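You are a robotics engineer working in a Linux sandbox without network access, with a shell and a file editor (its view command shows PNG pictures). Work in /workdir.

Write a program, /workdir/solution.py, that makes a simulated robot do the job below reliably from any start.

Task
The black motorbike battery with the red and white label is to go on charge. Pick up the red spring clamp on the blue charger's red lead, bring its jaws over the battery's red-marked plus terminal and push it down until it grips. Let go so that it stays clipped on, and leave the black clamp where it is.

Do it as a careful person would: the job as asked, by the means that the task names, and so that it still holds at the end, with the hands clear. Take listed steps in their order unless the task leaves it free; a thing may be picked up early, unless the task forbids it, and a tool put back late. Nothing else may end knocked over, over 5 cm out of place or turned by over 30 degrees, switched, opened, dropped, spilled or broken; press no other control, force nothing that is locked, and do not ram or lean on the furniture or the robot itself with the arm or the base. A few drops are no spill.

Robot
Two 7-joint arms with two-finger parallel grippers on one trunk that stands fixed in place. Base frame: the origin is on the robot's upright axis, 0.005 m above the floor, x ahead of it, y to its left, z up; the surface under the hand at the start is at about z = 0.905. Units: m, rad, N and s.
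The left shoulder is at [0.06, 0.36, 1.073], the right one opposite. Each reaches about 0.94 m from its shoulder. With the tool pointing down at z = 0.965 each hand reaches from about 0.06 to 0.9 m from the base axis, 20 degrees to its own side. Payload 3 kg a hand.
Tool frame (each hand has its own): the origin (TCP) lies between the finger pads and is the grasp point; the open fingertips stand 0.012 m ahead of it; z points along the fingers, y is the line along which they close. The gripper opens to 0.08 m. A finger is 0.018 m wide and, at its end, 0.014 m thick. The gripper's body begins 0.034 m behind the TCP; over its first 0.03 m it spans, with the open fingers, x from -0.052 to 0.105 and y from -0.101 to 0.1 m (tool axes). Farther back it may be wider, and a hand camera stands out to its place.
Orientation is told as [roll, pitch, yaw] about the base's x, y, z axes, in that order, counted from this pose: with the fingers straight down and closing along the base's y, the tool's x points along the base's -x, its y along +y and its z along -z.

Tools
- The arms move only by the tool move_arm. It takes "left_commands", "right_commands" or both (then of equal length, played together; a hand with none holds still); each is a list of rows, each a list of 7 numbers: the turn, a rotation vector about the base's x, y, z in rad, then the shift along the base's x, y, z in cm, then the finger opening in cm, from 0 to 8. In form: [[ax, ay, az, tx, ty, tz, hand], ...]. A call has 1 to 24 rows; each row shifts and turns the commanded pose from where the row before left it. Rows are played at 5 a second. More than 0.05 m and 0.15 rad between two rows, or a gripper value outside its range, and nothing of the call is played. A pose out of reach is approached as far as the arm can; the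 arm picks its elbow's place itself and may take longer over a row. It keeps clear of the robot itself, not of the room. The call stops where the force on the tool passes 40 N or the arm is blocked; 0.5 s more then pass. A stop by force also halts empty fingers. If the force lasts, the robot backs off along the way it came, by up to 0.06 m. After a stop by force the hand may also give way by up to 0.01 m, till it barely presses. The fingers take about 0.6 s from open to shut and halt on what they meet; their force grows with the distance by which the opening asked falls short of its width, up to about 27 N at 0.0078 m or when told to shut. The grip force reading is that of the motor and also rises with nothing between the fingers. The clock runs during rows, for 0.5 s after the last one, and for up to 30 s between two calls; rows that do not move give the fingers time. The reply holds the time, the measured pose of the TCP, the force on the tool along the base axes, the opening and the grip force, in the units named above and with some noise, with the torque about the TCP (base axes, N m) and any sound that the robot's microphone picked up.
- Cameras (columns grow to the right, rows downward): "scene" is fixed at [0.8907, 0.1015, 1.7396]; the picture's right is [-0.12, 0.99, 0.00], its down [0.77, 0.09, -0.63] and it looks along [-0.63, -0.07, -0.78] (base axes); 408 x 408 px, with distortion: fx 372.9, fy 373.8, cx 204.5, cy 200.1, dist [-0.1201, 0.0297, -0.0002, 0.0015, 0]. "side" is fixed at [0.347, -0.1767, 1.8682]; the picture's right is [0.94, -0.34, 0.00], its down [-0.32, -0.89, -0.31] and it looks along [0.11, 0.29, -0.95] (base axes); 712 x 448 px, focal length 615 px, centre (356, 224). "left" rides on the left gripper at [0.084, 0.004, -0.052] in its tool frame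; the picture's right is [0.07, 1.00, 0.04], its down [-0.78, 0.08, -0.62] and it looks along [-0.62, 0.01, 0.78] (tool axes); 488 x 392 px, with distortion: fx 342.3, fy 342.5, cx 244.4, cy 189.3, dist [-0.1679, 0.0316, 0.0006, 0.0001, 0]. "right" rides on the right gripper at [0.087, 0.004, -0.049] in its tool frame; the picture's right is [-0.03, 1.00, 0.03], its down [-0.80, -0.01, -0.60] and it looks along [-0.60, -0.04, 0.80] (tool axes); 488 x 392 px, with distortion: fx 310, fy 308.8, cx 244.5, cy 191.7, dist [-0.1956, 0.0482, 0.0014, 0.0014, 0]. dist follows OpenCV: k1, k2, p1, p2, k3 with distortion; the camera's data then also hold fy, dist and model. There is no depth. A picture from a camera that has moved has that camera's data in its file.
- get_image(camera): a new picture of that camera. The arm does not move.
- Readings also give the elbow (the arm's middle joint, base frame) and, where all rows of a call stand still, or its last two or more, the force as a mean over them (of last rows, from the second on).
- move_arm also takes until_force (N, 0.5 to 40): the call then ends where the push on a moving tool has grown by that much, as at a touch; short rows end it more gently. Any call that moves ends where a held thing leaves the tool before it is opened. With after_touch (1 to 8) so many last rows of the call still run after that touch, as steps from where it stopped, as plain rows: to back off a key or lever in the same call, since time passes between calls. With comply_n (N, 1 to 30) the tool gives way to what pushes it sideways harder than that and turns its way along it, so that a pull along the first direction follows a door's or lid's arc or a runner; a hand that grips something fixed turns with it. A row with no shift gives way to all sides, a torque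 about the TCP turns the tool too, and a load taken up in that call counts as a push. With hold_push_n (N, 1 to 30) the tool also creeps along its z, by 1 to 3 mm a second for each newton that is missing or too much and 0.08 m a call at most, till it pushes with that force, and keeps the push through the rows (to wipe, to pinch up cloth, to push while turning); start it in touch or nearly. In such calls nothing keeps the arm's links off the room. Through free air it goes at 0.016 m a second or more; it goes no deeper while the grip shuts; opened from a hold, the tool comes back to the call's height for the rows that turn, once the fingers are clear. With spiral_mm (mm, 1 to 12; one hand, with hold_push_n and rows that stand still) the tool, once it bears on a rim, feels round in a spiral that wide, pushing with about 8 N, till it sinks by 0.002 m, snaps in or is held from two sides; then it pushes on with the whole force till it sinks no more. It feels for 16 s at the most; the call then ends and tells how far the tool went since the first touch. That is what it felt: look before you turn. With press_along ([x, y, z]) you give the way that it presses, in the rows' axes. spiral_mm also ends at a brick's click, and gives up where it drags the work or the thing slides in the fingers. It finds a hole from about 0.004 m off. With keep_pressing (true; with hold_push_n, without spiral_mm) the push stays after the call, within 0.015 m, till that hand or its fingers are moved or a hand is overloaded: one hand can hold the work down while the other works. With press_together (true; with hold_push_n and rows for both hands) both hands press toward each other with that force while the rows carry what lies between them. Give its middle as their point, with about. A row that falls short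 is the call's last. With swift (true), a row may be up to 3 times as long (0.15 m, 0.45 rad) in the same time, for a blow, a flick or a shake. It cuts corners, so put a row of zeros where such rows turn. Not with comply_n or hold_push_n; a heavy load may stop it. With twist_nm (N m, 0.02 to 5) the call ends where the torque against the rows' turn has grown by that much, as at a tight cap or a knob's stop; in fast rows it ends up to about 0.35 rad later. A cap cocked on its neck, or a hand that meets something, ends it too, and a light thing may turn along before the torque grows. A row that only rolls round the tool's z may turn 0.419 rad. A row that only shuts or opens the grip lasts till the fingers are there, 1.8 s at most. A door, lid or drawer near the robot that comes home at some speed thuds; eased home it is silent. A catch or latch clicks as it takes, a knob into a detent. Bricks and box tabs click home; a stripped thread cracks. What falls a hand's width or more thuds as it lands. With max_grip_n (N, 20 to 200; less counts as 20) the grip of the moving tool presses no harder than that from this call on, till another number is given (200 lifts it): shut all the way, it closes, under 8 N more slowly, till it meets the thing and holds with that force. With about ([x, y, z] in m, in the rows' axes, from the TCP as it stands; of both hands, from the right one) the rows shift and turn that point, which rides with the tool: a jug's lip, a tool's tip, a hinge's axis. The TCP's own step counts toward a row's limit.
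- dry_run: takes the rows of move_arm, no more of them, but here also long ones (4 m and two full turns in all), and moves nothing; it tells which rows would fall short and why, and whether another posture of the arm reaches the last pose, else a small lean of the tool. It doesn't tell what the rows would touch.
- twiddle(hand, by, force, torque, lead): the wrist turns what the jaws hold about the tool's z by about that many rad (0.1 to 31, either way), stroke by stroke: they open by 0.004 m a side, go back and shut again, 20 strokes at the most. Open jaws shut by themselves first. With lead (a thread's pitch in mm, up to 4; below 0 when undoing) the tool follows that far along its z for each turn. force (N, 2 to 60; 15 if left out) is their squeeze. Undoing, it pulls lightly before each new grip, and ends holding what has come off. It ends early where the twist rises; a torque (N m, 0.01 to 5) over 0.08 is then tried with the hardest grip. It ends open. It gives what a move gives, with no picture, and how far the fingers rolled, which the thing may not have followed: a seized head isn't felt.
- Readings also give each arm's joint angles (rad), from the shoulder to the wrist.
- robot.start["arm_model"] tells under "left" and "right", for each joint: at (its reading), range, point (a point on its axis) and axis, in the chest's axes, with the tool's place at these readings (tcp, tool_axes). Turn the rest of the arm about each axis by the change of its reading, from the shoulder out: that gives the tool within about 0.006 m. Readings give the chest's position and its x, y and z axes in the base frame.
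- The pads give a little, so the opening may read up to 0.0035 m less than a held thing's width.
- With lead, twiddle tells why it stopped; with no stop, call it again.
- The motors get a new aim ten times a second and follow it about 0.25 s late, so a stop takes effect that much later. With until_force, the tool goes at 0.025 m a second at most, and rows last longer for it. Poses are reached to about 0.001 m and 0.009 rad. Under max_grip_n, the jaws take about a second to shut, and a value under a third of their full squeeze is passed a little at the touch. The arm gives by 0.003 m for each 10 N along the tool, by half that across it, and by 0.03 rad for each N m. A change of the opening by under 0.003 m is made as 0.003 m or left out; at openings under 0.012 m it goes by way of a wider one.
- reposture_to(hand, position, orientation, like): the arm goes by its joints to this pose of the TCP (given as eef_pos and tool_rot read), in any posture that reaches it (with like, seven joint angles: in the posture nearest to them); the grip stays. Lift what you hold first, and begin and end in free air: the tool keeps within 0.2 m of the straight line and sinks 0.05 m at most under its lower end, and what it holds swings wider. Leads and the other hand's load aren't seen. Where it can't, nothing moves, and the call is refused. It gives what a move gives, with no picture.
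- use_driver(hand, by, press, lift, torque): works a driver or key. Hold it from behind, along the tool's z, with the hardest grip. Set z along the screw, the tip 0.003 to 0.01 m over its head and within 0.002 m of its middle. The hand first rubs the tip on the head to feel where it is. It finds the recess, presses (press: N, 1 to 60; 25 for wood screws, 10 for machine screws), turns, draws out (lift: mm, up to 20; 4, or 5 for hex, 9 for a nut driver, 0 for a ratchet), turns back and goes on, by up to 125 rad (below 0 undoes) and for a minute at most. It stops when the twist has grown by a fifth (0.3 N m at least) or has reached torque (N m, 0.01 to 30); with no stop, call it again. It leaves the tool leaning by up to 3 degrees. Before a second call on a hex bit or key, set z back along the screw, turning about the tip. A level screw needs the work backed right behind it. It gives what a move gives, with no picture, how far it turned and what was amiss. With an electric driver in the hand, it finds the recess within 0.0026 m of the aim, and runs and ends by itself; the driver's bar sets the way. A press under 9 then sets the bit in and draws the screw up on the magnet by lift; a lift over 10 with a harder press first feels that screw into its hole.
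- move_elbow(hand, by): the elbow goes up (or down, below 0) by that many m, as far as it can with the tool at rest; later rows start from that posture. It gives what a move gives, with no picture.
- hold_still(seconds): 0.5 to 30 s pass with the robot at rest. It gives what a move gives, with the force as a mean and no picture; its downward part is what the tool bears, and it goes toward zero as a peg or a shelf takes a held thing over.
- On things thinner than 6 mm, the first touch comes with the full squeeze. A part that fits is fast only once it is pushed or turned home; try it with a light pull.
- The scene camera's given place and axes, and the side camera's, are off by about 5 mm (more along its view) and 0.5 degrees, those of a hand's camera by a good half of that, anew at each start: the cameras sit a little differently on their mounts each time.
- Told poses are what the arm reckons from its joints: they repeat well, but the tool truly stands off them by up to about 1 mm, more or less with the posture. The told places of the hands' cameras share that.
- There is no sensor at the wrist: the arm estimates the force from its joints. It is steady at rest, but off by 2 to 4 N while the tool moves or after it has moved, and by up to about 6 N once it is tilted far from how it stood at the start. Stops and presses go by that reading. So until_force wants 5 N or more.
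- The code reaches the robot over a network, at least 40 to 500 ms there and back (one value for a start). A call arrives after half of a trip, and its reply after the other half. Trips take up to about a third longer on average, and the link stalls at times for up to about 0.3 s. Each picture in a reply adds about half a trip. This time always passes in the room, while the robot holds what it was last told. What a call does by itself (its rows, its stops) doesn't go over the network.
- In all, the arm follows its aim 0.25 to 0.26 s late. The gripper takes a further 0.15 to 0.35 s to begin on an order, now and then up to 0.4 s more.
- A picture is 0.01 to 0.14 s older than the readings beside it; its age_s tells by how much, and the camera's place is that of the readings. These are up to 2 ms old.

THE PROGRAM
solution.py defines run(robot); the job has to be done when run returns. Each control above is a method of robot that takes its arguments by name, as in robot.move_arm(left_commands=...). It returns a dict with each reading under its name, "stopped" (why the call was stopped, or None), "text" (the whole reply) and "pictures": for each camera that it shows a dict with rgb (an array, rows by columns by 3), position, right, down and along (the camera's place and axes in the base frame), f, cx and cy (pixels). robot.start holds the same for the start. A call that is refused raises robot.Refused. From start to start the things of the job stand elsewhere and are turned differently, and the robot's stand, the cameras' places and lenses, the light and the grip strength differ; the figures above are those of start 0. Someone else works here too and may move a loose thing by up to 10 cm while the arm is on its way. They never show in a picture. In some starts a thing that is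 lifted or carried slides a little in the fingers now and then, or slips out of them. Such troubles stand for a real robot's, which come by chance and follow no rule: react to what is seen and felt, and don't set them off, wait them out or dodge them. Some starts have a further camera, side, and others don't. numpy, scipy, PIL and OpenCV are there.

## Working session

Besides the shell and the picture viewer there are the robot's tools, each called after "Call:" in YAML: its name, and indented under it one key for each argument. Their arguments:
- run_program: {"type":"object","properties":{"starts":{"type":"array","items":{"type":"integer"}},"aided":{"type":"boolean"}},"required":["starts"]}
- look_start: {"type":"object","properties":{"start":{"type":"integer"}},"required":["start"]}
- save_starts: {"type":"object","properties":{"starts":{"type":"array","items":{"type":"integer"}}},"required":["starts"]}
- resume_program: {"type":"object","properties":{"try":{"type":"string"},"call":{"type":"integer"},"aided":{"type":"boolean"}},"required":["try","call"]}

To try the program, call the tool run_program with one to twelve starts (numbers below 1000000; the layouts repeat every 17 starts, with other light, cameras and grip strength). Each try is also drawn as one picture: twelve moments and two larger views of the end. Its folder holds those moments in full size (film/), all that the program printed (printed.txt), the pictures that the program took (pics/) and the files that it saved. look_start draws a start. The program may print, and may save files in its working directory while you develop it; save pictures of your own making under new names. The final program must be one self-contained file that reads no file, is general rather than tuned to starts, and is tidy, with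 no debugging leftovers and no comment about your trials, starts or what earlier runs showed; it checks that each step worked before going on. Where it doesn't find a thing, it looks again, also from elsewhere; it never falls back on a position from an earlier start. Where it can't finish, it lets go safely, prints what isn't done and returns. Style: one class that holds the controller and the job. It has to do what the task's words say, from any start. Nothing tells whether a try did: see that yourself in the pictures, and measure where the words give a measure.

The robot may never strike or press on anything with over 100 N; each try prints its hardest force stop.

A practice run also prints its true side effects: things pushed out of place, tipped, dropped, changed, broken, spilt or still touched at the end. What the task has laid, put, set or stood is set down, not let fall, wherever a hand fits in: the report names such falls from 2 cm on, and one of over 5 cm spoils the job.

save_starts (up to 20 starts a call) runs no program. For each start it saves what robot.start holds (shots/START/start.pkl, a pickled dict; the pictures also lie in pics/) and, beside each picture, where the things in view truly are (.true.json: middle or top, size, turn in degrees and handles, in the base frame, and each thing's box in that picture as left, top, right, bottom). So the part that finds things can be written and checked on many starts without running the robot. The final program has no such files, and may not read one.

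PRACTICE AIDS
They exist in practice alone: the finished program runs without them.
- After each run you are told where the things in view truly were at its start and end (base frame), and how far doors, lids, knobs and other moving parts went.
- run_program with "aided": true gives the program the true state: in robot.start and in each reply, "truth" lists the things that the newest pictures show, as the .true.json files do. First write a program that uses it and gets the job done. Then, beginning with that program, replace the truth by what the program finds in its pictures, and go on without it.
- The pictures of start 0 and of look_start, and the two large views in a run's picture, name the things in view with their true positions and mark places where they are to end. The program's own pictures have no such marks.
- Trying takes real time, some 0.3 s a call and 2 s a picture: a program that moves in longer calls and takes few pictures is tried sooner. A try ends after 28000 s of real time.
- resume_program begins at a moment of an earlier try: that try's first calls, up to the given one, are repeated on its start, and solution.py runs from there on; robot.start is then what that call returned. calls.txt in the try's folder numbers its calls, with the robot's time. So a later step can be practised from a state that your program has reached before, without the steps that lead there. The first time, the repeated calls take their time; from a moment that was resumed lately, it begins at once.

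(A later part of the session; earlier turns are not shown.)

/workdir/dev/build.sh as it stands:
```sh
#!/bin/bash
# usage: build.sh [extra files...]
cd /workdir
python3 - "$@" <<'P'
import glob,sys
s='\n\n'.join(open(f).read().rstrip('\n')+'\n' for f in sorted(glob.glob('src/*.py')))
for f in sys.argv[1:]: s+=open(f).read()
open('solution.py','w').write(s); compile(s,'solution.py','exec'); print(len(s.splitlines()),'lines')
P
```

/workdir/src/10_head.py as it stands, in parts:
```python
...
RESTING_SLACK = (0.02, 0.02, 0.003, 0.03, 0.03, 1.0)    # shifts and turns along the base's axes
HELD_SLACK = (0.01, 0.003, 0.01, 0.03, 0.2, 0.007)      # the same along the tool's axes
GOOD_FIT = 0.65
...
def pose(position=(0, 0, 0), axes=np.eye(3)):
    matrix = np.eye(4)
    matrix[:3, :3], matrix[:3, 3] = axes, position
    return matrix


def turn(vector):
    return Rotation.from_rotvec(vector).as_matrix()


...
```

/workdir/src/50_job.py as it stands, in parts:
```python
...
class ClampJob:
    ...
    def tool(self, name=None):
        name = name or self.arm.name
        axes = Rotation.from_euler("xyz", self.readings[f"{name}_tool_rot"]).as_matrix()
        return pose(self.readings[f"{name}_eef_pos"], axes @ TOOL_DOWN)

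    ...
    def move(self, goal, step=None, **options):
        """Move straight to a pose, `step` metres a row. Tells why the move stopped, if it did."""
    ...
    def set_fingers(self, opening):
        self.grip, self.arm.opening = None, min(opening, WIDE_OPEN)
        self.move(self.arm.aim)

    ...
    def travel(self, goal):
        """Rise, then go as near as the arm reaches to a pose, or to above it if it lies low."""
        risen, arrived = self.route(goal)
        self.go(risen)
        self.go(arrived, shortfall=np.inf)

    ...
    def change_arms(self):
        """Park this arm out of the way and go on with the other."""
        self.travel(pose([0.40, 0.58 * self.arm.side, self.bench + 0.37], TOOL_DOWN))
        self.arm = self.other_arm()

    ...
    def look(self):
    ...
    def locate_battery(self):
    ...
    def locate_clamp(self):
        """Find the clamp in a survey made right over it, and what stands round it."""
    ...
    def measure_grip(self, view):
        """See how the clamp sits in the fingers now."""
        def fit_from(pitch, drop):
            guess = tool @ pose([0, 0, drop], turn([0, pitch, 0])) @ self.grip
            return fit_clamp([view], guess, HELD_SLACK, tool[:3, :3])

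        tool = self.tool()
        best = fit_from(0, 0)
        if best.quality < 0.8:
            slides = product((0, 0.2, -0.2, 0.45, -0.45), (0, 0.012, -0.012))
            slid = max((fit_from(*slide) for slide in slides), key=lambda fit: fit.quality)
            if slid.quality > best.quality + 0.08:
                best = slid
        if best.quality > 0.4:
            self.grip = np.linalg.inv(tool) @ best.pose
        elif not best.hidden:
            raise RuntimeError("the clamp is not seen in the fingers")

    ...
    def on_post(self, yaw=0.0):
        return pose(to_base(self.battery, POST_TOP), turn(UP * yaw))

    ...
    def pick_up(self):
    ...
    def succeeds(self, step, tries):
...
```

```bash
cd /workdir && for s in 2 4 5 7 8 10 11 14 15; do echo == $s; grep -E "grasps|measure_grip" runs/012_start$s/out.txt | cut -c1-175 | sed 's/ |.*//'; done
```

```text
== 2
t=39.5 grasps (0.2s) right 0.1 w32 h45 p0.00 yaw1.4
t=62.4 measure_grip (0.0s) foot [ 0.15  0.95 44.82] pitch -0.5 q 0.97 miss [247.94 -27.51  32.2 ] tilt 0.9 TRUE miss [248.37 -27.75  31.5 ] tilt 1
t=68.0 measure_grip (0.0s) foot [ 0.12  0.89 44.69] pitch -0.6 q 0.99 miss [-14.36 107.78  46.94] tilt 0.4 TRUE miss [-12.63 108.25  46.5 ] tilt 0
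t=75.2 measure_grip (0.0s) foot [ 0.81  1.01 45.33] pitch -0.4 q 0.97 miss [-0.43 -0.56  1.33] tilt 0.3 TRUE miss [0.37 0.25 1.5 ] tilt 0
== 4
t=45.4 grasps (0.2s) right 0.1 w32 h45 p0.00 yaw1.5
t=69.9 measure_grip (0.0s) foot [ 0.66  0.22 45.82] pitch 0.6 q 0.94 miss [235.35 -75.54  31.44] tilt 0.6 TRUE miss [235.5  -75.67  31.5 ] tilt 0
t=76.0 measure_grip (0.0s) foot [ 0.83  0.24 45.68] pitch 0.5 q 0.98 miss [25.26 88.61 36.77] tilt 0.4 TRUE miss [25.5  88.33 36.5 ] tilt 1
t=83.7 measure_grip (0.0s) foot [ 3.88  0.49 45.53] pitch 3.4 q 0.94 miss [ 0.19 -1.03  2.43] tilt 2.9 TRUE miss [0.5  1.33 2.5 ] tilt 3
t=89.3 measure_grip (0.0s) foot [ 1.8  -0.24 45.73] pitch 2.0 q 0.96 miss [-0.17 -0.23  2.33] tilt 1.5 TRUE miss [-0.5  -0.67  2.5 ] tilt 2
== 5
t=45.7 grasps (0.2s) right 0.1 w32 h45 p0.00 yaw1.5
t=70.8 measure_grip (0.0s) foot [-1.36 -0.09 45.64] pitch 0.2 q 0.98 miss [ 198.17 -182.89   30.69] tilt 0.6 TRUE miss [ 198.1  -182.66   30.5 ] tilt 0
t=77.6 measure_grip (0.0s) foot [-1.4 -0.1 45.5] pitch 0.4 q 0.92 miss [ 7.49 26.58 43.14] tilt 0.3 TRUE miss [ 7.1  26.34 43.5 ] tilt 0
t=84.9 measure_grip (0.0s) foot [-1.16  0.01 45.3 ] pitch 0.5 q 0.96 miss [0.15 0.22 1.14] tilt 0.4 TRUE miss [-0.9   0.34  2.5 ] tilt 1
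== 7
t=39.9 grasps (0.2s) right 0.1 w32 h45 p0.00 yaw1.6
t=64.1 measure_grip (0.0s) foot [ 0.95  0.5  44.54] pitch -0.9 q 0.81 miss [ 238.1  -132.02   30.82] tilt 0.5 TRUE miss [ 238.99 -131.51   29.5 ] tilt 0
t=69.5 measure_grip (0.0s) foot [ 0.6   0.9  44.68] pitch -0.6 q 0.85 miss [10.6  40.5  51.69] tilt 0.3 TRUE miss [10.99 41.49 50.5 ] tilt 1
t=75.7 measure_grip (0.0s) foot [ 1.32  0.75 44.63] pitch -0.2 q 0.86 miss [ 0.46 -0.34  1.86] tilt 0.6 TRUE miss [0.99 0.49 1.5 ] tilt 1
== 8
t=34.7 grasps (0.2s) right 0.1 w32 h45 p0.00 yaw1.7
t=55.7 measure_grip (0.0s) foot [ 1.05 -0.34 44.12] pitch -0.3 q 0.94 miss [ 182.71 -132.4    32.23] tilt 0.2 TRUE miss [ 182.6  -132.68   31.5 ] tilt 0
t=61.6 measure_grip (0.0s) foot [ 1.05  0.17 44.29] pitch -0.1 q 0.90 miss [-30.9   86.86  45.86] tilt 0.4 TRUE miss [-30.4   86.32  45.5 ] tilt 0
t=67.7 measure_grip (0.0s) foot [ 2.87 -0.85 44.46] pitch 1.5 q 0.96 miss [ 0.52 -0.75  1.25] tilt 1.8 TRUE miss [-0.4   0.32  1.5 ] tilt 2
== 10
t=36.2 grasps (0.2s) right 0.1 w32 h45 p0.00 yaw1.6
t=59.6 measure_grip (0.0s) foot [ 0.18  0.75 45.12] pitch 0.4 q 0.88 miss [ 186.35 -161.93   31.71] tilt 0.4 TRUE miss [ 186.87 -161.65   32.5 ] tilt 0
t=66.0 measure_grip (0.0s) foot [-0.11  0.65 45.08] pitch 0.6 q 0.86 miss [-86.1   75.99  40.36] tilt 0.3 TRUE miss [-85.13  75.35  41.5 ] tilt 0
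t=73.0 measure_grip (0.0s) foot [ 0.22  0.64 45.5 ] pitch 0.3 q 0.97 miss [-0.08 -0.27  1.22] tilt 0.2 TRUE miss [ 0.87 -0.65  2.5 ] tilt 0
== 11
t=35.0 grasps (0.2s) right 0.1 w32 h45 p0.00 yaw1.7
t=55.8 measure_grip (0.0s) foot [ 0.67 -0.32 45.78] pitch 0.3 q 0.87 miss [ 184.55 -169.9    31.51] tilt 0.4 TRUE miss [ 184.49 -167.99   30.5 ] tilt 0
t=60.1 measure_grip (0.0s) foot [ 0.76 -0.11 46.09] pitch 0.6 q 0.93 miss [-10.64 -26.79  40.7 ] tilt 0.3 TRUE miss [-10.51 -24.99  39.5 ] tilt 0
t=65.5 measure_grip (0.0s) foot [ 2.87  0.7  45.96] pitch 2.8 q 0.91 miss [ 0.27 -1.48  1.64] tilt 2.1 TRUE miss [0.49 1.01 1.5 ] tilt 2
t=69.8 measure_grip (0.0s) foot [ 2.91 -0.88 46.69] pitch 3.2 q 0.91 miss [-0.17 -0.64  1.35] tilt 1.2 TRUE miss [-0.51  1.01  1.5 ] tilt 2
== 14
t=34.7 grasps (0.2s) right 0.1 w32 h45 p0.00 yaw1.5
t=55.9 measure_grip (0.3s) foot [ 6.19 -0.88 62.96] pitch 11.4 q 0.33 miss [  83.4  -133.11   13.54] tilt 11.7 TRUE miss [  84.   -127.69   13.5 ] tilt 11
t=61.6 measure_grip (0.0s) foot [13.94 -0.24 63.15] pitch 18.4 q 0.85 miss [-30.81  74.11  31.93] tilt 7.2 TRUE miss [-29.    77.31  31.5 ] tilt 7
t=67.9 measure_grip (0.0s) foot [13.24  0.17 62.6 ] pitch 17.9 q 0.89 miss [-0.04  0.04  1.84] tilt 0.6 TRUE miss [ 1.   -0.69  1.5 ] tilt 1
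== 15
t=40.4 grasps (0.2s) right 0.1 w32 h45 p0.00 yaw1.7
t=64.4 measure_grip (0.0s) foot [ 1.52 -0.84 44.64] pitch -0.5 q 0.96 miss [ 174.11 -130.11   32.11] tilt 0.2 TRUE miss [ 174.  -129.    32.5] tilt 0
t=70.6 measure_grip (0.0s) foot [ 1.38 -0.55 44.32] pitch -0.5 q 0.99 miss [-95.3   36.92  38.13] tilt 0.2 TRUE miss [-95.   38.   38.5] tilt 0
t=78.0 measure_grip (0.0s) foot [ 3.19  0.04 44.48] pitch 1.9 q 0.99 miss [-0.37 -0.51  2.15] tilt 2.2 TRUE miss [0.  2.  2.5] tilt 2
```

```bash
cd /workdir && python3 - <<'P'
def sub(p,old,new):
    s=open(p).read(); assert s.count(old)==1,(p,old,s.count(old)); open(p,'w').write(s.replace(old,new))
sub('src/50_job.py',"product((0, 0.2, -0.2, 0.45, -0.45), (0, 0.012, -0.012))","product(np.linspace(-0.6, 0.6, 7), (-0.01, 0, 0.01, 0.02))")
sub('src/10_head.py',"HELD_SLACK = (0.01, 0.003, 0.01, 0.03, 0.2, 0.007)      #","HELD_SLACK = (0.005, 0.003, 0.005, 0.03, 0.2, 0.004)    #")
P
dev/build.sh dev/trace.py
```

```text
1114 lines
```

Call:
run_program:
  starts: [6,12,13,16,17,20]
  aided: true

```text
start 6: the program ran to its end; ended at 94 s after 58 calls; force stops 0; side effects: none; picture: runs/016_start6/film.png
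truly, at the start (base frame, m): motorbike battery middle [0.683, 0.027, 0.973], turned 133.0 degrees; tail light bulb middle [0.553, 0.177, 0.935], turned -149.0 degrees; black charging clamp middle [0.646, 0.15, 0.944], turned -91.0 degrees; battery pack middle [0.632, -0.214, 0.94], turned -95.0 degrees; battery pack middle [0.593, -0.326, 0.94], turned -106.0 degrees; fuse middle [0.591, 0.245, 0.914], turned -122.0 degrees; red charging clamp middle [0.643, -0.12, 0.944], turned -91.0 degrees; used spark plug middle [0.598, 0.376, 0.96], turned -91.0 degrees; spark test button middle [0.68, 0.33, 0.947], slid to -0.0 (shut 0.0, open 0.005); new spark plug middle [0.598, 0.416, 0.96], turned -91.0 degrees; spark plug stand middle [0.598, 0.396, 0.93], turned -91.0 degrees; tester switch middle [0.836, -0.247, 0.982], turned to -0.0 degrees (shut 0.0, open 50.0); sooty spark plug middle [0.599, 0.456, 0.96], turned -91.0 degrees; black charging lead middle [0.796, 0.117, 0.915]; battery charger switch middle [0.847, -0.092, 1.004], turned to -0.0 degrees (shut 0.0, open 50.0); plug blast button middle [0.681, 0.46, 0.951], slid to -0.0 (shut 0.0, open 0.005)
truly, at the end (base frame, m): motorbike battery middle [0.683, 0.027, 0.973], turned 133.0 degrees; red charging clamp middle [0.646, 0.067, 1.068], turned -24.0 degrees; black charging clamp middle [0.646, 0.15, 0.944], turned -91.0 degrees; red charging lead middle [0.783, -0.001, 0.97]; tail light bulb middle [0.553, 0.177, 0.935], turned -149.0 degrees; battery charger switch middle [0.847, -0.092, 1.004], turned to -0.0 degrees (shut 0.0, open 50.0); charger voltage dial middle [0.848, -0.017, 0.971], turned to 0.0 degrees (shut 0.0, open 60.0); fuse middle [0.591, 0.245, 0.914], turned -122.0 degrees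; black charging lead middle [0.796, 0.117, 0.915]; battery pack middle [0.632, -0.214, 0.94], turned -95.0 degrees; battery charger middle [0.915, -0.007, 1.008], turned -91.0 degrees; sooty spark plug middle [0.599, 0.456, 0.96], turned -91.0 degrees; spark test button middle [0.68, 0.33, 0.947], slid to -0.0 (shut 0.0, open 0.005); new spark plug middle [0.598, 0.416, 0.96], turned -91.0 degrees; used spark plug middle [0.598, 0.376, 0.96], turned -91.0 degrees; tester switch middle [0.836, -0.247, 0.982], turned to -0.0 degrees (shut 0.0, open 50.0)
truly, parts that move: spark test button slides from 0 (shut) to 5 (open) mm: -0 at the start, -0 to -0 on the way, -0 at the end; tester switch turns from 0 (shut) to 50 (open) degrees: -0 at the start, -0 to -0 on the way, -0 at the end; battery charger switch turns from 0 (shut) to 50 (open) degrees: -0 at the start, -0 to -0 on the way, -0 at the end; plug blast button slides from 0 (shut) to 5 (open) mm: -0 at the start, -0 to -0 on the way, -0 at the end; charger voltage dial turns from 0 (shut) to 60 (open) degrees: 0 at the start, 0 to 0 on the way, 0 at the end; spanner drawer slides from 0 (shut) to 416 (open) mm: 0 at the start, 0 to 0 on the way, 0 at the end
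The red clamp is clipped to the plus terminal.

start 12: the program ran to its end; ended at 85 s after 58 calls; force stops 0; side effects: none; picture: runs/016_start12/film.png
truly, at the start (base frame, m): motorbike battery middle [0.415, 0.022, 0.966], turned 58.0 degrees; battery pack middle [0.56, -0.308, 0.933], turned -85.0 degrees; fuse middle [0.906, -0.3, 1.226], turned -91.0 degrees; fuse middle [0.906, -0.273, 1.226], turned -88.0 degrees; fuse middle [0.909, -0.244, 1.226], turned -92.0 degrees; battery pack middle [0.589, -0.197, 0.933], turned -96.0 degrees; black charging clamp middle [0.609, 0.168, 0.936], turned -92.0 degrees; tester switch middle [0.793, -0.232, 0.974], turned to -0.0 degrees (shut 0.0, open 50.0); red charging clamp middle [0.602, -0.102, 0.936], turned -92.0 degrees; tail light bulb middle [0.51, 0.26, 0.927], turned -71.0 degrees; 5 a fuses drawer middle [0.955, -0.282, 1.24], slid to 0.0 (shut 0.0, open 0.112); fuse middle [0.571, 0.258, 0.906], turned -40.0 degrees; tool pack charger middle [0.702, -0.47, 0.935], turned -92.0 degrees; spark test button middle [0.647, 0.347, 0.94], slid to -0.0 (shut 0.0, open 0.005); open parts bin middle [0.971, 0.142, 1.219], turned -92.0 degrees; battery charger switch middle [0.806, -0.078, 0.997], turned to -0.0 degrees (shut 0.0, open 50.0)
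truly, at the end (base frame, m): motorbike battery middle [0.415, 0.022, 0.966], turned 58.0 degrees; red charging clamp middle [0.444, 0.068, 1.061], turned -92.0 degrees; black charging clamp middle [0.609, 0.168, 0.936], turned -92.0 degrees; red charging lead middle [0.673, -0.012, 0.948]; tail light bulb middle [0.51, 0.26, 0.927], turned -71.0 degrees; sooty spark plug middle [0.568, 0.474, 0.952], turned -92.0 degrees; battery pack middle [0.589, -0.197, 0.933], turned -96.0 degrees; socket middle [0.406, 0.759, 0.919], turned -92.0 degrees; new spark plug middle [0.567, 0.434, 0.952], turned -92.0 degrees; fuse middle [0.571, 0.258, 0.906], turned -40.0 degrees; used spark plug middle [0.566, 0.394, 0.952], turned -92.0 degrees; spark plug stand middle [0.566, 0.414, 0.923], turned -92.0 degrees; plug blast button middle [0.65, 0.477, 0.944], slid to -0.0 (shut 0.0, open 0.005)
truly, parts that move: tester switch turns from 0 (shut) to 50 (open) degrees: -0 at the start, -0 to -0 on the way, -0 at the end; 5 a fuses drawer slides from 0 (shut) to 112 (open) mm: 0 at the start, 0 to 0 on the way, 0 at the end; spark test button slides from 0 (shut) to 5 (open) mm: -0 at the start, -0 to -0 on the way, -0 at the end; battery charger switch turns from 0 (shut) to 50 (open) degrees: -0 at the start, -0 to -0 on the way, -0 at the end; plug blast button slides from 0 (shut) to 5 (open) mm: -0 at the start, -0 to -0 on the way, -0 at the end; charger voltage dial turns from 0 (shut) to 60 (open) degrees: 0 at the start, 0 to 0 on the way, 0 at the end; socket drawer slides from 0 (shut) to 416 (open) mm: 0 at the start, 0 to 0 on the way, 0 at the end; spanner drawer slides from 0 (shut) to 416 (open) mm: 0 at the start, 0 to 0 on the way, 0 at the end
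The red clamp is clipped to the plus terminal.

start 13: the program ran to its end; ended at 93 s after 57 calls; force stops 0; side effects: none; picture: runs/016_start13/film.png
truly, at the start (base frame, m): motorbike battery middle [0.442, -0.002, 0.971], turned 118.0 degrees; battery pack middle [0.598, -0.257, 0.938], turned -89.0 degrees; tail light bulb middle [0.585, 0.274, 0.932], turned -89.0 degrees; battery pack middle [0.639, -0.156, 0.938], turned -93.0 degrees; black charging clamp middle [0.645, 0.209, 0.941], turned -89.0 degrees; fuse middle [0.579, 0.22, 0.911], turned -45.0 degrees; red charging clamp middle [0.648, -0.061, 0.941], turned -90.0 degrees; used spark plug middle [0.593, 0.434, 0.957], turned -89.0 degrees; tool pack charger middle [0.761, -0.424, 0.94], turned -89.0 degrees; spark test button middle [0.676, 0.39, 0.945], slid to -0.0 (shut 0.0, open 0.005); tester switch middle [0.844, -0.184, 0.979], turned to -0.0 degrees (shut 0.0, open 50.0); new spark plug middle [0.593, 0.474, 0.957], turned -89.0 degrees; spark plug stand middle [0.593, 0.454, 0.928], turned -89.0 degrees; bit case middle [0.494, -0.703, 1.051], turned -89.0 degrees; spanner drawer middle [0.473, -0.277, 0.774], slid to 0.0 (shut 0.0, open 0.416); sooty spark plug middle [0.592, 0.514, 0.957], turned -89.0 degrees
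truly, at the end (base frame, m): motorbike battery middle [0.442, -0.002, 0.971], turned 118.0 degrees; red charging clamp middle [0.416, 0.047, 1.066], turned -90.0 degrees; sooty spark plug middle [0.592, 0.514, 0.957], turned -89.0 degrees; new spark plug middle [0.593, 0.474, 0.957], turned -89.0 degrees; red charging lead middle [0.68, -0.001, 0.953]; used spark plug middle [0.593, 0.434, 0.957], turned -89.0 degrees; battery pack middle [0.639, -0.156, 0.938], turned -93.0 degrees; socket middle [0.42, 0.792, 0.924], turned -89.0 degrees; fuse middle [0.579, 0.22, 0.911], turned -45.0 degrees; spark plug stand middle [0.593, 0.454, 0.928], turned -89.0 degrees; black charging clamp middle [0.645, 0.209, 0.941], turned -89.0 degrees; plug blast button middle [0.675, 0.52, 0.949], slid to -0.0 (shut 0.0, open 0.005); battery pack middle [0.598, -0.257, 0.938], turned -89.0 degrees; tail light bulb middle [0.585, 0.274, 0.932], turned -89.0 degrees
truly, parts that move: spark test button slides from 0 (shut) to 5 (open) mm: -0 at the start, -0 to -0 on the way, -0 at the end; tester switch turns from 0 (shut) to 50 (open) degrees: -0 at the start, -0 to -0 on the way, -0 at the end; spanner drawer slides from 0 (shut) to 416 (open) mm: 0 at the start, 0 to 0 on the way, 0 at the end; plug blast button slides from 0 (shut) to 5 (open) mm: -0 at the start, -0 to -0 on the way, -0 at the end; battery charger switch turns from 0 (shut) to 50 (open) degrees: -0 at the start, -0 to -0 on the way, -0 at the end; charger voltage dial turns from 0 (shut) to 60 (open) degrees: 0 at the start, 0 to 0 on the way, 0 at the end; socket drawer slides from 0 (shut) to 416 (open) mm: 0 at the start, 0 to 0 on the way, 0 at the end
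The red clamp is clipped to the plus terminal.

start 16: the program ran to its end; ended at 75 s after 58 calls; force stops 0; side effects: none; picture: runs/016_start16/film.png
truly, at the start (base frame, m): motorbike battery middle [0.533, 0.16, 0.972], turned -97.0 degrees; battery pack middle [0.625, -0.145, 0.939], turned -93.0 degrees; red charging clamp middle [0.634, -0.049, 0.942], turned -89.0 degrees; battery pack middle [0.633, -0.238, 0.939], turned -88.0 degrees; used spark plug middle [0.577, 0.445, 0.958], turned -89.0 degrees; tail light bulb middle [0.581, 0.276, 0.933], turned -80.0 degrees; new spark plug middle [0.576, 0.485, 0.958], turned -89.0 degrees; spark test button middle [0.66, 0.401, 0.946], slid to -0.0 (shut 0.0, open 0.005); spark plug stand middle [0.577, 0.465, 0.929], turned -89.0 degrees; sooty spark plug middle [0.576, 0.525, 0.958], turned -89.0 degrees; black charging clamp middle [0.63, 0.221, 0.942], turned -89.0 degrees; fuse middle [0.614, 0.318, 0.912], turned -71.0 degrees; battery charger switch middle [0.837, -0.016, 1.003], turned to -0.0 degrees (shut 0.0, open 50.0); tester switch middle [0.831, -0.172, 0.98], turned to -0.0 degrees (shut 0.0, open 50.0); red charging lead middle [0.784, -0.034, 0.914]; plug blast button middle [0.658, 0.531, 0.95], slid to -0.0 (shut 0.0, open 0.005)
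truly, at the end (base frame, m): motorbike battery middle [0.533, 0.16, 0.972], turned -97.0 degrees; red charging clamp middle [0.526, 0.105, 1.067], turned -90.0 degrees; black charging clamp middle [0.63, 0.221, 0.942], turned -89.0 degrees; red charging lead middle [0.73, 0.04, 0.953]; tail light bulb middle [0.581, 0.276, 0.933], turned -80.0 degrees; battery pack middle [0.625, -0.145, 0.939], turned -93.0 degrees; sooty spark plug middle [0.576, 0.525, 0.958], turned -89.0 degrees; new spark plug middle [0.576, 0.485, 0.958], turned -89.0 degrees; used spark plug middle [0.577, 0.445, 0.958], turned -89.0 degrees; spark plug stand middle [0.577, 0.465, 0.929], turned -89.0 degrees; fuse middle [0.614, 0.318, 0.912], turned -71.0 degrees; battery charger switch middle [0.837, -0.016, 1.003], turned to -0.0 degrees (shut 0.0, open 50.0); socket middle [0.402, 0.802, 0.925], turned -89.0 degrees; plug blast button middle [0.658, 0.531, 0.95], slid to -0.0 (shut 0.0, open 0.005); charger voltage dial middle [0.836, 0.059, 0.97], turned to 0.0 degrees (shut 0.0, open 60.0); battery pack middle [0.633, -0.238, 0.939], turned -88.0 degrees
truly, parts that move: spark test button slides from 0 (shut) to 5 (open) mm: -0 at the start, -0 to -0 on the way, -0 at the end; battery charger switch turns from 0 (shut) to 50 (open) degrees: -0 at the start, -0 to -0 on the way, -0 at the end; tester switch turns from 0 (shut) to 50 (open) degrees: -0 at the start, -0 to -0 on the way, -0 at the end; plug blast button slides from 0 (shut) to 5 (open) mm: -0 at the start, -0 to -0 on the way, -0 at the end; charger voltage dial turns from 0 (shut) to 60 (open) degrees: 0 at the start, 0 to 0 on the way, 0 at the end; spanner drawer slides from 0 (shut) to 416 (open) mm: 0 at the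 start, 0 to 0 on the way, 0 at the end
The red clamp is clipped to the plus terminal.

start 17: the program ran to its end; ended at 103 s after 57 calls; force stops 0; side effects: none; picture: runs/016_start17/film.png
truly, at the start (base frame, m): motorbike battery middle [0.491, 0.099, 0.976], turned 108.0 degrees; battery pack middle [0.577, -0.149, 0.943], turned -92.0 degrees; black charging clamp middle [0.574, 0.216, 0.946], turned -88.0 degrees; red charging clamp middle [0.584, -0.054, 0.946], turned -88.0 degrees; tail light bulb middle [0.55, 0.297, 0.937], turned -133.0 degrees; battery pack middle [0.532, -0.257, 0.943], turned -94.0 degrees; fuse middle [0.52, 0.221, 0.916], turned -110.0 degrees; spark test button middle [0.6, 0.397, 0.95], slid to -0.0 (shut 0.0, open 0.005); used spark plug middle [0.516, 0.439, 0.962], turned -88.0 degrees; new spark plug middle [0.514, 0.479, 0.962], turned -88.0 degrees; battery charger switch middle [0.786, -0.016, 1.007], turned to -0.0 degrees (shut 0.0, open 50.0); spark plug stand middle [0.515, 0.459, 0.933], turned -88.0 degrees; tester switch middle [0.783, -0.171, 0.984], turned to -0.0 degrees (shut 0.0, open 50.0); black charging lead middle [0.725, 0.19, 0.918]; M6 x 20 bolt middle [0.931, 0.259, 1.213], turned -97.0 degrees; open parts bin middle [0.936, 0.213, 1.229], turned -88.0 degrees
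truly, at the end (base frame, m): motorbike battery middle [0.491, 0.099, 0.976], turned 108.0 degrees; red charging clamp middle [0.474, 0.151, 1.071], turned -88.0 degrees; black charging clamp middle [0.574, 0.216, 0.946], turned -88.0 degrees; fuse middle [0.52, 0.221, 0.916], turned -110.0 degrees; sooty spark plug middle [0.513, 0.519, 0.962], turned -88.0 degrees; tail light bulb middle [0.55, 0.297, 0.937], turned -133.0 degrees; red charging lead middle [0.68, 0.063, 0.958]; new spark plug middle [0.514, 0.479, 0.962], turned -88.0 degrees; used spark plug middle [0.516, 0.439, 0.962], turned -88.0 degrees; plug blast button middle [0.595, 0.527, 0.954], slid to -0.0 (shut 0.0, open 0.005); spark plug stand middle [0.515, 0.459, 0.933], turned -88.0 degrees; battery pack middle [0.577, -0.149, 0.943], turned -92.0 degrees; socket middle [0.333, 0.793, 0.929], turned -88.0 degrees; black charging lead middle [0.725, 0.19, 0.918]; battery charger switch middle [0.786, -0.016, 1.007], turned to -0.0 degrees (shut 0.0, open 50.0); charger voltage dial middle [0.784, 0.059, 0.974], turned to 0.0 degrees (shut 0.0, open 60.0)
truly, parts that move: spark test button slides from 0 (shut) to 5 (open) mm: -0 at the start, -0 to -0 on the way, -0 at the end; battery charger switch turns from 0 (shut) to 50 (open) degrees: -0 at the start, -0 to -0 on the way, -0 at the end; tester switch turns from 0 (shut) to 50 (open) degrees: -0 at the start, -0 to -0 on the way, -0 at the end; plug blast button slides from 0 (shut) to 5 (open) mm: -0 at the start, -0 to -0 on the way, -0 at the end; charger voltage dial turns from 0 (shut) to 60 (open) degrees: 0 at the start, 0 to 0 on the way, 0 at the end; spanner drawer slides from 0 (shut) to 416 (open) mm: 0 at the start, 0 to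 0 on the way, 0 at the end; socket drawer slides from 0 (shut) to 416 (open) mm: 0 at the start, 0 to 0 on the way, 0 at the end
The red clamp is clipped to the plus terminal.

start 20: the program ran to its end; ended at 138 s after 90 calls; force stops 0; side effects: none; picture: runs/016_start20/film.png
truly, at the start (base frame, m): motorbike battery middle [0.434, -0.035, 0.972], turned 1.0 degrees; battery pack middle [0.538, -0.291, 0.939], turned -73.0 degrees; black charging clamp middle [0.567, 0.199, 0.942], turned -89.0 degrees; battery pack middle [0.565, -0.166, 0.939], turned -93.0 degrees; tool pack charger middle [0.69, -0.433, 0.941], turned -89.0 degrees; tail light bulb middle [0.478, 0.3, 0.933], turned -145.0 degrees; tester switch middle [0.77, -0.191, 0.98], turned to -0.0 degrees (shut 0.0, open 50.0); fuse middle [0.525, 0.264, 0.912], turned -69.0 degrees; red charging clamp middle [0.573, -0.07, 0.942], turned -89.0 degrees; rear catch of the bit case middle [0.51, -0.749, 1.166], turned to -0.0 degrees (shut 0.0, open 80.0)
truly, at the end (base frame, m): motorbike battery middle [0.434, -0.035, 0.972], turned 1.0 degrees; red charging clamp middle [0.489, -0.034, 1.067], turned -88.0 degrees; battery pack middle [0.565, -0.166, 0.939], turned -93.0 degrees; red charging lead middle [0.677, -0.038, 0.953]; battery pack middle [0.538, -0.291, 0.939], turned -73.0 degrees; new spark plug middle [0.512, 0.463, 0.958], turned -89.0 degrees; used spark plug middle [0.513, 0.423, 0.958], turned -89.0 degrees; plug blast button middle [0.593, 0.51, 0.95], slid to -0.0 (shut 0.0, open 0.005); spark plug stand middle [0.512, 0.443, 0.929], turned -89.0 degrees; battery charger switch middle [0.776, -0.036, 1.003], turned to -0.0 degrees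 (shut 0.0, open 50.0); black charging clamp middle [0.567, 0.199, 0.942], turned -89.0 degrees; tester switch middle [0.77, -0.191, 0.98], turned to -0.0 degrees (shut 0.0, open 50.0); charger voltage dial middle [0.775, 0.039, 0.97], turned to 0.0 degrees (shut 0.0, open 60.0); spark test button middle [0.596, 0.38, 0.946], slid to -0.0 (shut 0.0, open 0.005); tail light bulb middle [0.478, 0.3, 0.933], turned -145.0 degrees
truly, parts that move: tester switch turns from 0 (shut) to 50 (open) degrees: -0 at the start, -0 to -0 on the way, -0 at the end; rear catch of the bit case turns from 0 (shut) to 80 (open) degrees: -0 at the start, -0 to -0 on the way, -0 at the end; plug blast button slides from 0 (shut) to 5 (open) mm: -0 at the start, -0 to -0 on the way, -0 at the end; spark test button slides from 0 (shut) to 5 (open) mm: -0 at the start, -0 to -0 on the way, -0 at the end; battery charger switch turns from 0 (shut) to 50 (open) degrees: -0 at the start, -0 to -0 on the way, -0 at the end; charger voltage dial turns from 0 (shut) to 60 (open) degrees: 0 at the start, 0 to 0 on the way, 0 at the end; spanner drawer slides from 0 (shut) to 416 (open) mm: 0 at the start, 0 to 0 on the way, 0 at the end
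Setback: the clamp slipped out of the fingers
The red clamp is clipped to the plus terminal.
```

```bash
cd /workdir && for s in 6 12 13 16 17; do echo == $s; sed -n '/measure_battery/,$p' runs/016_start$s/out.txt | grep -E "descend|measure_grip|STOP" | sed 's/(right hand).*|//' | cut -c1-175 ; done; echo == 20;  grep -vE "follow|descend" runs/016_start20/out.txt | cut -c1-170
```

```text
== 6
t=75.3 descend (0.0s) False F [0.6, -2.5, 0.2] off [ 0.2  -1.    1.72]
   t=77.4 STOP stopped in row 7  heard None 7.0
t=77.4 descend (0.0s) True F [0.6, -1.0, 2.9] off [ 0.1  -0.9  12.92]
t=77.4 measure_grip (0.0s) foot [-6.29 -1.11 46.31] pitch -7.0 q 0.87 miss [ 1.2  -0.47  2.87] tilt 1.7 TRUE miss [-0.49 -0.22  2.5 ] tilt 2
t=81.0 descend (0.0s) False F [2.3, -1.6, 1.5] off [ 0.55 -0.48 -0.14]
   t=83.0 STOP stopped in row 6  heard None 7.0
t=83.0 descend (0.0s) True F [0.7, -2.0, 1.9] off [ 0.45 -0.88 12.66]
t=83.0 measure_grip (0.0s) foot [-6.02 -1.1  46.14] pitch -7.0 q 0.86 miss [ 0.65 -0.09  2.86] tilt 0.1 TRUE miss [ 0.51 -0.22  2.5 ] tilt 0
   t=85.7 STOP stopped in row 8  heard None 20.0
t=85.7 descend (0.0s) True F [1.6, -1.3, 1.2] off [ 0.15 -0.78 45.  ]
   t=88.8 STOP stopped in row 12  heard snap 32.0
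t=88.8 descend (0.0s) True F [1.6, -0.8, 1.3] off [ 0.55 -0.88 43.8 ]
== 12
t=70.5 descend (0.0s) False F [0.6, -0.4, 1.3] off [-0.55 -1.19  0.81]
   t=72.5 STOP stopped in row 6  heard None 7.0
t=72.5 descend (0.0s) True F [2.5, 0.6, 2.0] off [-0.35 -1.09 11.61]
t=72.5 measure_grip (0.0s) foot [-0.99  0.04 45.67] pitch -0.3 q 0.92 miss [-0.12 -1.16  1.39] tilt 0.2 TRUE miss [-0.15 -0.64  1.5 ] tilt 0
t=75.9 descend (0.0s) False F [1.6, -1.4, 1.4] off [-0.69 -1.38  0.09]
   t=77.9 STOP stopped in row 7  heard None 7.0
t=77.9 descend (0.0s) True F [2.1, -0.8, 1.8] off [-0.29 -1.28 11.39]
t=77.9 measure_grip (0.0s) foot [-0.72  0.17 45.98] pitch -0.4 q 0.95 miss [-0.07 -0.61  1.07] tilt 0.2 TRUE miss [-0.15  0.36  1.5 ] tilt 0
   t=80.4 STOP stopped in row 7  heard snap 20.0
t=80.4 descend (0.0s) True F [1.0, -1.7, 1.5] off [-0.19 -1.88 43.7 ]
== 13
t=77.0 descend (0.0s) False F [-0.8, 0.4, -0.2] off [0.36 1.12 0.57]
   t=79.1 STOP stopped in row 6  heard None 7.0
t=79.1 descend (0.0s) True F [-0.7, -0.1, 0.7] off [ 0.76  1.22 11.77]
t=79.1 measure_grip (0.0s) foot [ 0.99  0.3  44.46] pitch -0.5 q 0.96 miss [0.86 1.47 1.62] tilt 0.0 TRUE miss [0.82 1.44 1.5 ] tilt 0
t=83.0 descend (0.0s) False F [0.8, 0.8, 0.1] off [ 0.62  0.8  -0.38]
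   t=85.0 STOP stopped in row 6  heard None 7.0
t=85.0 descend (0.0s) True F [0.2, 1.0, 0.2] off [ 0.92  1.1  11.42]
t=85.0 measure_grip (0.0s) foot [ 0.85  0.42 44.27] pitch -0.5 q 0.98 miss [ 0.04 -0.08  1.61] tilt 0.0 TRUE miss [-0.18  0.44  1.5 ] tilt 0
   t=87.5 STOP stopped in row 6  heard snap 20.0
t=87.5 descend (0.0s) True F [-1.1, -0.1, -1.5] off [ 0.42  0.9  44.1 ]
== 16
t=62.5 descend (0.0s) False F [-0.1, -1.2, 1.1] off [-0.84  1.54  0.58]
   t=64.6 STOP stopped in row 8  heard None 7.0
t=64.6 descend (0.0s) True F [-0.2, -0.6, 1.4] off [-0.64  1.84 10.08]
t=64.6 measure_grip (0.0s) foot [ 2.09 -0.14 46.17] pitch 0.6 q 0.92 miss [-0.99  2.19  0.58] tilt 0.4 TRUE miss [-1.3   2.59 -0.5 ] tilt 1
t=67.3 descend (0.0s) False F [1.1, -0.6, 1.0] off [-0.2   1.89 -0.71]
   t=69.2 STOP stopped in row 6  heard None 7.0
t=69.2 descend (0.0s) True F [1.0, -0.7, 1.8] off [-0.6   1.49 12.09]
t=69.2 measure_grip (0.0s) foot [ 2.33 -0.1  46.08] pitch 0.9 q 0.89 miss [-0.04 -0.56  2.17] tilt 0.2 TRUE miss [-0.3  -0.41  1.5 ] tilt 0
   t=71.4 STOP stopped in row 8  heard snap 20.0
t=71.4 descend (0.0s) True F [1.5, 0.1, -0.5] off [-0.8   1.19 43.8 ]
== 17
t=83.1 descend (0.0s) False F [0.4, 1.5, 0.8] off [-1.29 -0.73 -0.73]
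   t=84.8 STOP stopped in row 4  heard None 7.0
t=84.8 descend (0.0s) True F [0.4, 1.3, 1.5] off [-0.59 -0.43 12.07]
t=84.8 measure_grip (0.8s) foot [-0.07  0.59 44.94] pitch 0.7 q 0.12 miss [-0.33 -1.51  2.15] tilt 0.4 TRUE miss [-0.   -0.31  1.5 ] tilt 0
t=90.5 descend (0.0s) False F [-0.2, 0.8, -0.7] off [-1.66 -0.83 -0.25]
   t=92.7 STOP stopped in row 6  heard None 7.0
t=92.7 descend (0.0s) True F [0.1, 1.6, 1.5] off [-0.76 -1.33 12.15]
t=92.7 measure_grip (0.7s) foot [-0.4   0.7  44.81] pitch 0.5 q 0.07 miss [-0.46 -0.7   2.28] tilt 0.2 TRUE miss [-0.   -0.31  1.5 ] tilt 1
   t=96.6 STOP stopped in row 7  heard snap 20.0
t=96.6 descend (0.0s) True F [-0.1, 0.4, -2.1] off [-0.76 -1.23 43.7 ]
== 20
t=3.0 change_arms (0.0s) 
t=27.3 calibrate_on (0.5s) True [-2.11 -1.68 -4.08] [ 0.03 -0.05 -0.01]
t=27.3 locate_battery (5.6s) [ 433.63  -35.16 1020.45] yaw 1.1 err [-0.37 -0.16  0.45]
t=41.2 locate_clamp (10.7s) [573.56 -69.52 941.29] z [ 0.01 -0.    1.  ] y [-0.01  1.    0.  ] q 0.43 err [ 0.56  0.48 -0.71] tilt 0
t=41.2 grasps (0.2s) right 1.3 w22 h45 p-0.15 yaw3.2 | 2.2 w22 h54 p-0.30 yaw3.2 | 2.2 w22 h54 p-0.15 yaw3.2 | 2.3 w22 h45 p-0.30 yaw3.2
t=41.2 grasps (0.2s) left 1.3 w22 h45 p-0.15 yaw-3.1 | 2.2 w22 h54 p-0.15 yaw-3.1 | 3.6 w22 h45 p0.00 yaw-3.1 | 3.8 w22 h45 p-0.30 yaw-3.1
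t=41.2 grasps (0.2s) right 1.3 w22 h45 p-0.15 yaw3.2 | 2.2 w22 h54 p-0.30 yaw3.2 | 2.2 w22 h54 p-0.15 yaw3.2 | 2.3 w22 h45 p-0.30 yaw3.2
t=65.6 set_fingers (0.0s) (0,) gap 0.0221 F 33.8
   t=66.9 STOP stopped in row 4 (right hand): the held thing left the tool; the commanded pose is now the measured  | heard None None
t=68.3 set_fingers (0.0s) (0.044,) gap 0.044 F 0.1
Setback: the clamp slipped out of the fingers
t=80.2 locate_battery (0.2s) [ 433.86  -34.53 1020.21] yaw 1.1 err [-0.14  0.47  0.21]
t=90.4 locate_clamp (9.1s) [572.08 -69.68 941.9 ] z [ 0.01 -0.    1.  ] y [-0.01  1.    0.  ] q 0.47 err [ 0.08  0.32 -0.1 ] tilt 0
t=90.4 grasps (0.2s) right 1.6 w22 h45 p-0.15 yaw3.2 | 1.8 w22 h45 p-0.30 yaw3.2 | 2.2 w22 h54 p-0.30 yaw3.2 | 2.5 w22 h54 p0.50 yaw0.0
t=90.4 grasps (0.2s) left 1.5 w22 h45 p-0.15 yaw-3.1 | 2.5 w22 h54 p-0.15 yaw-3.1 | 2.9 w22 h45 p-0.30 yaw-3.1 | 4.2 w22 h54 p-0.30 yaw-3.1
t=90.4 grasps (0.2s) right 1.6 w22 h45 p-0.15 yaw3.2 | 1.8 w22 h45 p-0.30 yaw3.2 | 2.2 w22 h54 p-0.30 yaw3.2 | 2.5 w22 h54 p0.50 yaw0.0
t=113.6 set_fingers (0.0s) (0,) gap 0.0221 F 33.7
t=115.9 measure_grip (0.0s) foot [10.17  0.26 45.7 ] pitch 9.4 q 0.91 miss [ 84.6  -36.76  33.59] tilt 1.3 TRUE miss [ 83.01 -35.96  33.5 ] tilt 1
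t=115.9 plan_press (0.0s) yaw 3.17 lean [ 0.01  0.17 -0.  ] stretch 0.526
t=121.2 measure_grip (0.0s) foot [ 9.8   0.69 45.3 ] pitch 8.5 q 0.90 miss [-72.88 -28.56  42.3 ] tilt 1.0 TRUE miss [-73.99 -27.96  41.5 ] tilt 1
t=121.2 measure_battery (0.1s) [ 433.24  -34.96 1020.19] yaw 1.2 err [-0.76  0.04  0.19]
   t=126.9 STOP stopped in row 7 (right hand): the force on the tool changed by as much as was asked; the commanded  | heard None 7.0
t=126.9 measure_grip (0.0s) foot [ 9.29  0.18 45.53] pitch 8.6 q 0.90 miss [-1.84  1.42  2.02] tilt 0.5 TRUE miss [-2.99  1.04  1.5 ] tilt 1
   t=131.3 STOP stopped in row 4 (right hand): the force on the tool changed by as much as was asked; the commanded  | heard None 7.0
t=131.3 measure_grip (0.0s) foot [ 9.09  0.05 45.47] pitch 8.6 q 0.90 miss [0.18 0.33 1.81] tilt 0.3 TRUE miss [-0.99  0.04  1.5 ] tilt 1
   t=133.5 STOP stopped in row 6 (right hand): the force on the tool changed by as much as was asked; the commanded  | heard snap 20.0
t=133.5 press_home (0.0s) 
t=134.7 set_fingers (0.0s) (0.0441,) gap 0.044 F 0.1
t=137.6 check_from_afar (0.1s) q 0.93
The red clamp is clipped to the plus terminal.
```

```bash
cd /workdir && cat > dev/drop.py <<'P'

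def _main(job):
    rng=np.random.default_rng(int(abs(job.tool()[0,3])*1e4)+_SEED)
    job.change_arms()
    def take():
        job.locate_battery(); job.locate_clamp(); job.pick_up()
    for k in range(_CYCLES):
        if not job.succeeds(take,3): return
        share=rng.choice([0,.3,.6,1.0,1.0]); 
        at=job.home+(job.on_post()[:3,3]-job.home)*share+np.append(rng.uniform(-.05,.05,2),0)
        at[2]=job.bench+.2
        try: job.travel(pose(at,turn(np.append(rng.uniform(-.25,.25,2),0))@job.arm.aim[:3,:3]))
        except RuntimeError as e: print('x',e)
        job.set_fingers(.044); job.move(job.arm.aim); job.look(); job.tried=[]
        print('DROP',k,'share',share)
        ok=False
        for _ in range(2):
            ok=job.succeeds(job.attempt,3)
            if ok: break
            job.succeeds(job.set_down,2)
        print('RESULT',k,ok)
        if not ok: return
_SEED=0; _CYCLES=3
P
dev/build.sh dev/trace.py dev/drop.py
```

```text
1137 lines
```

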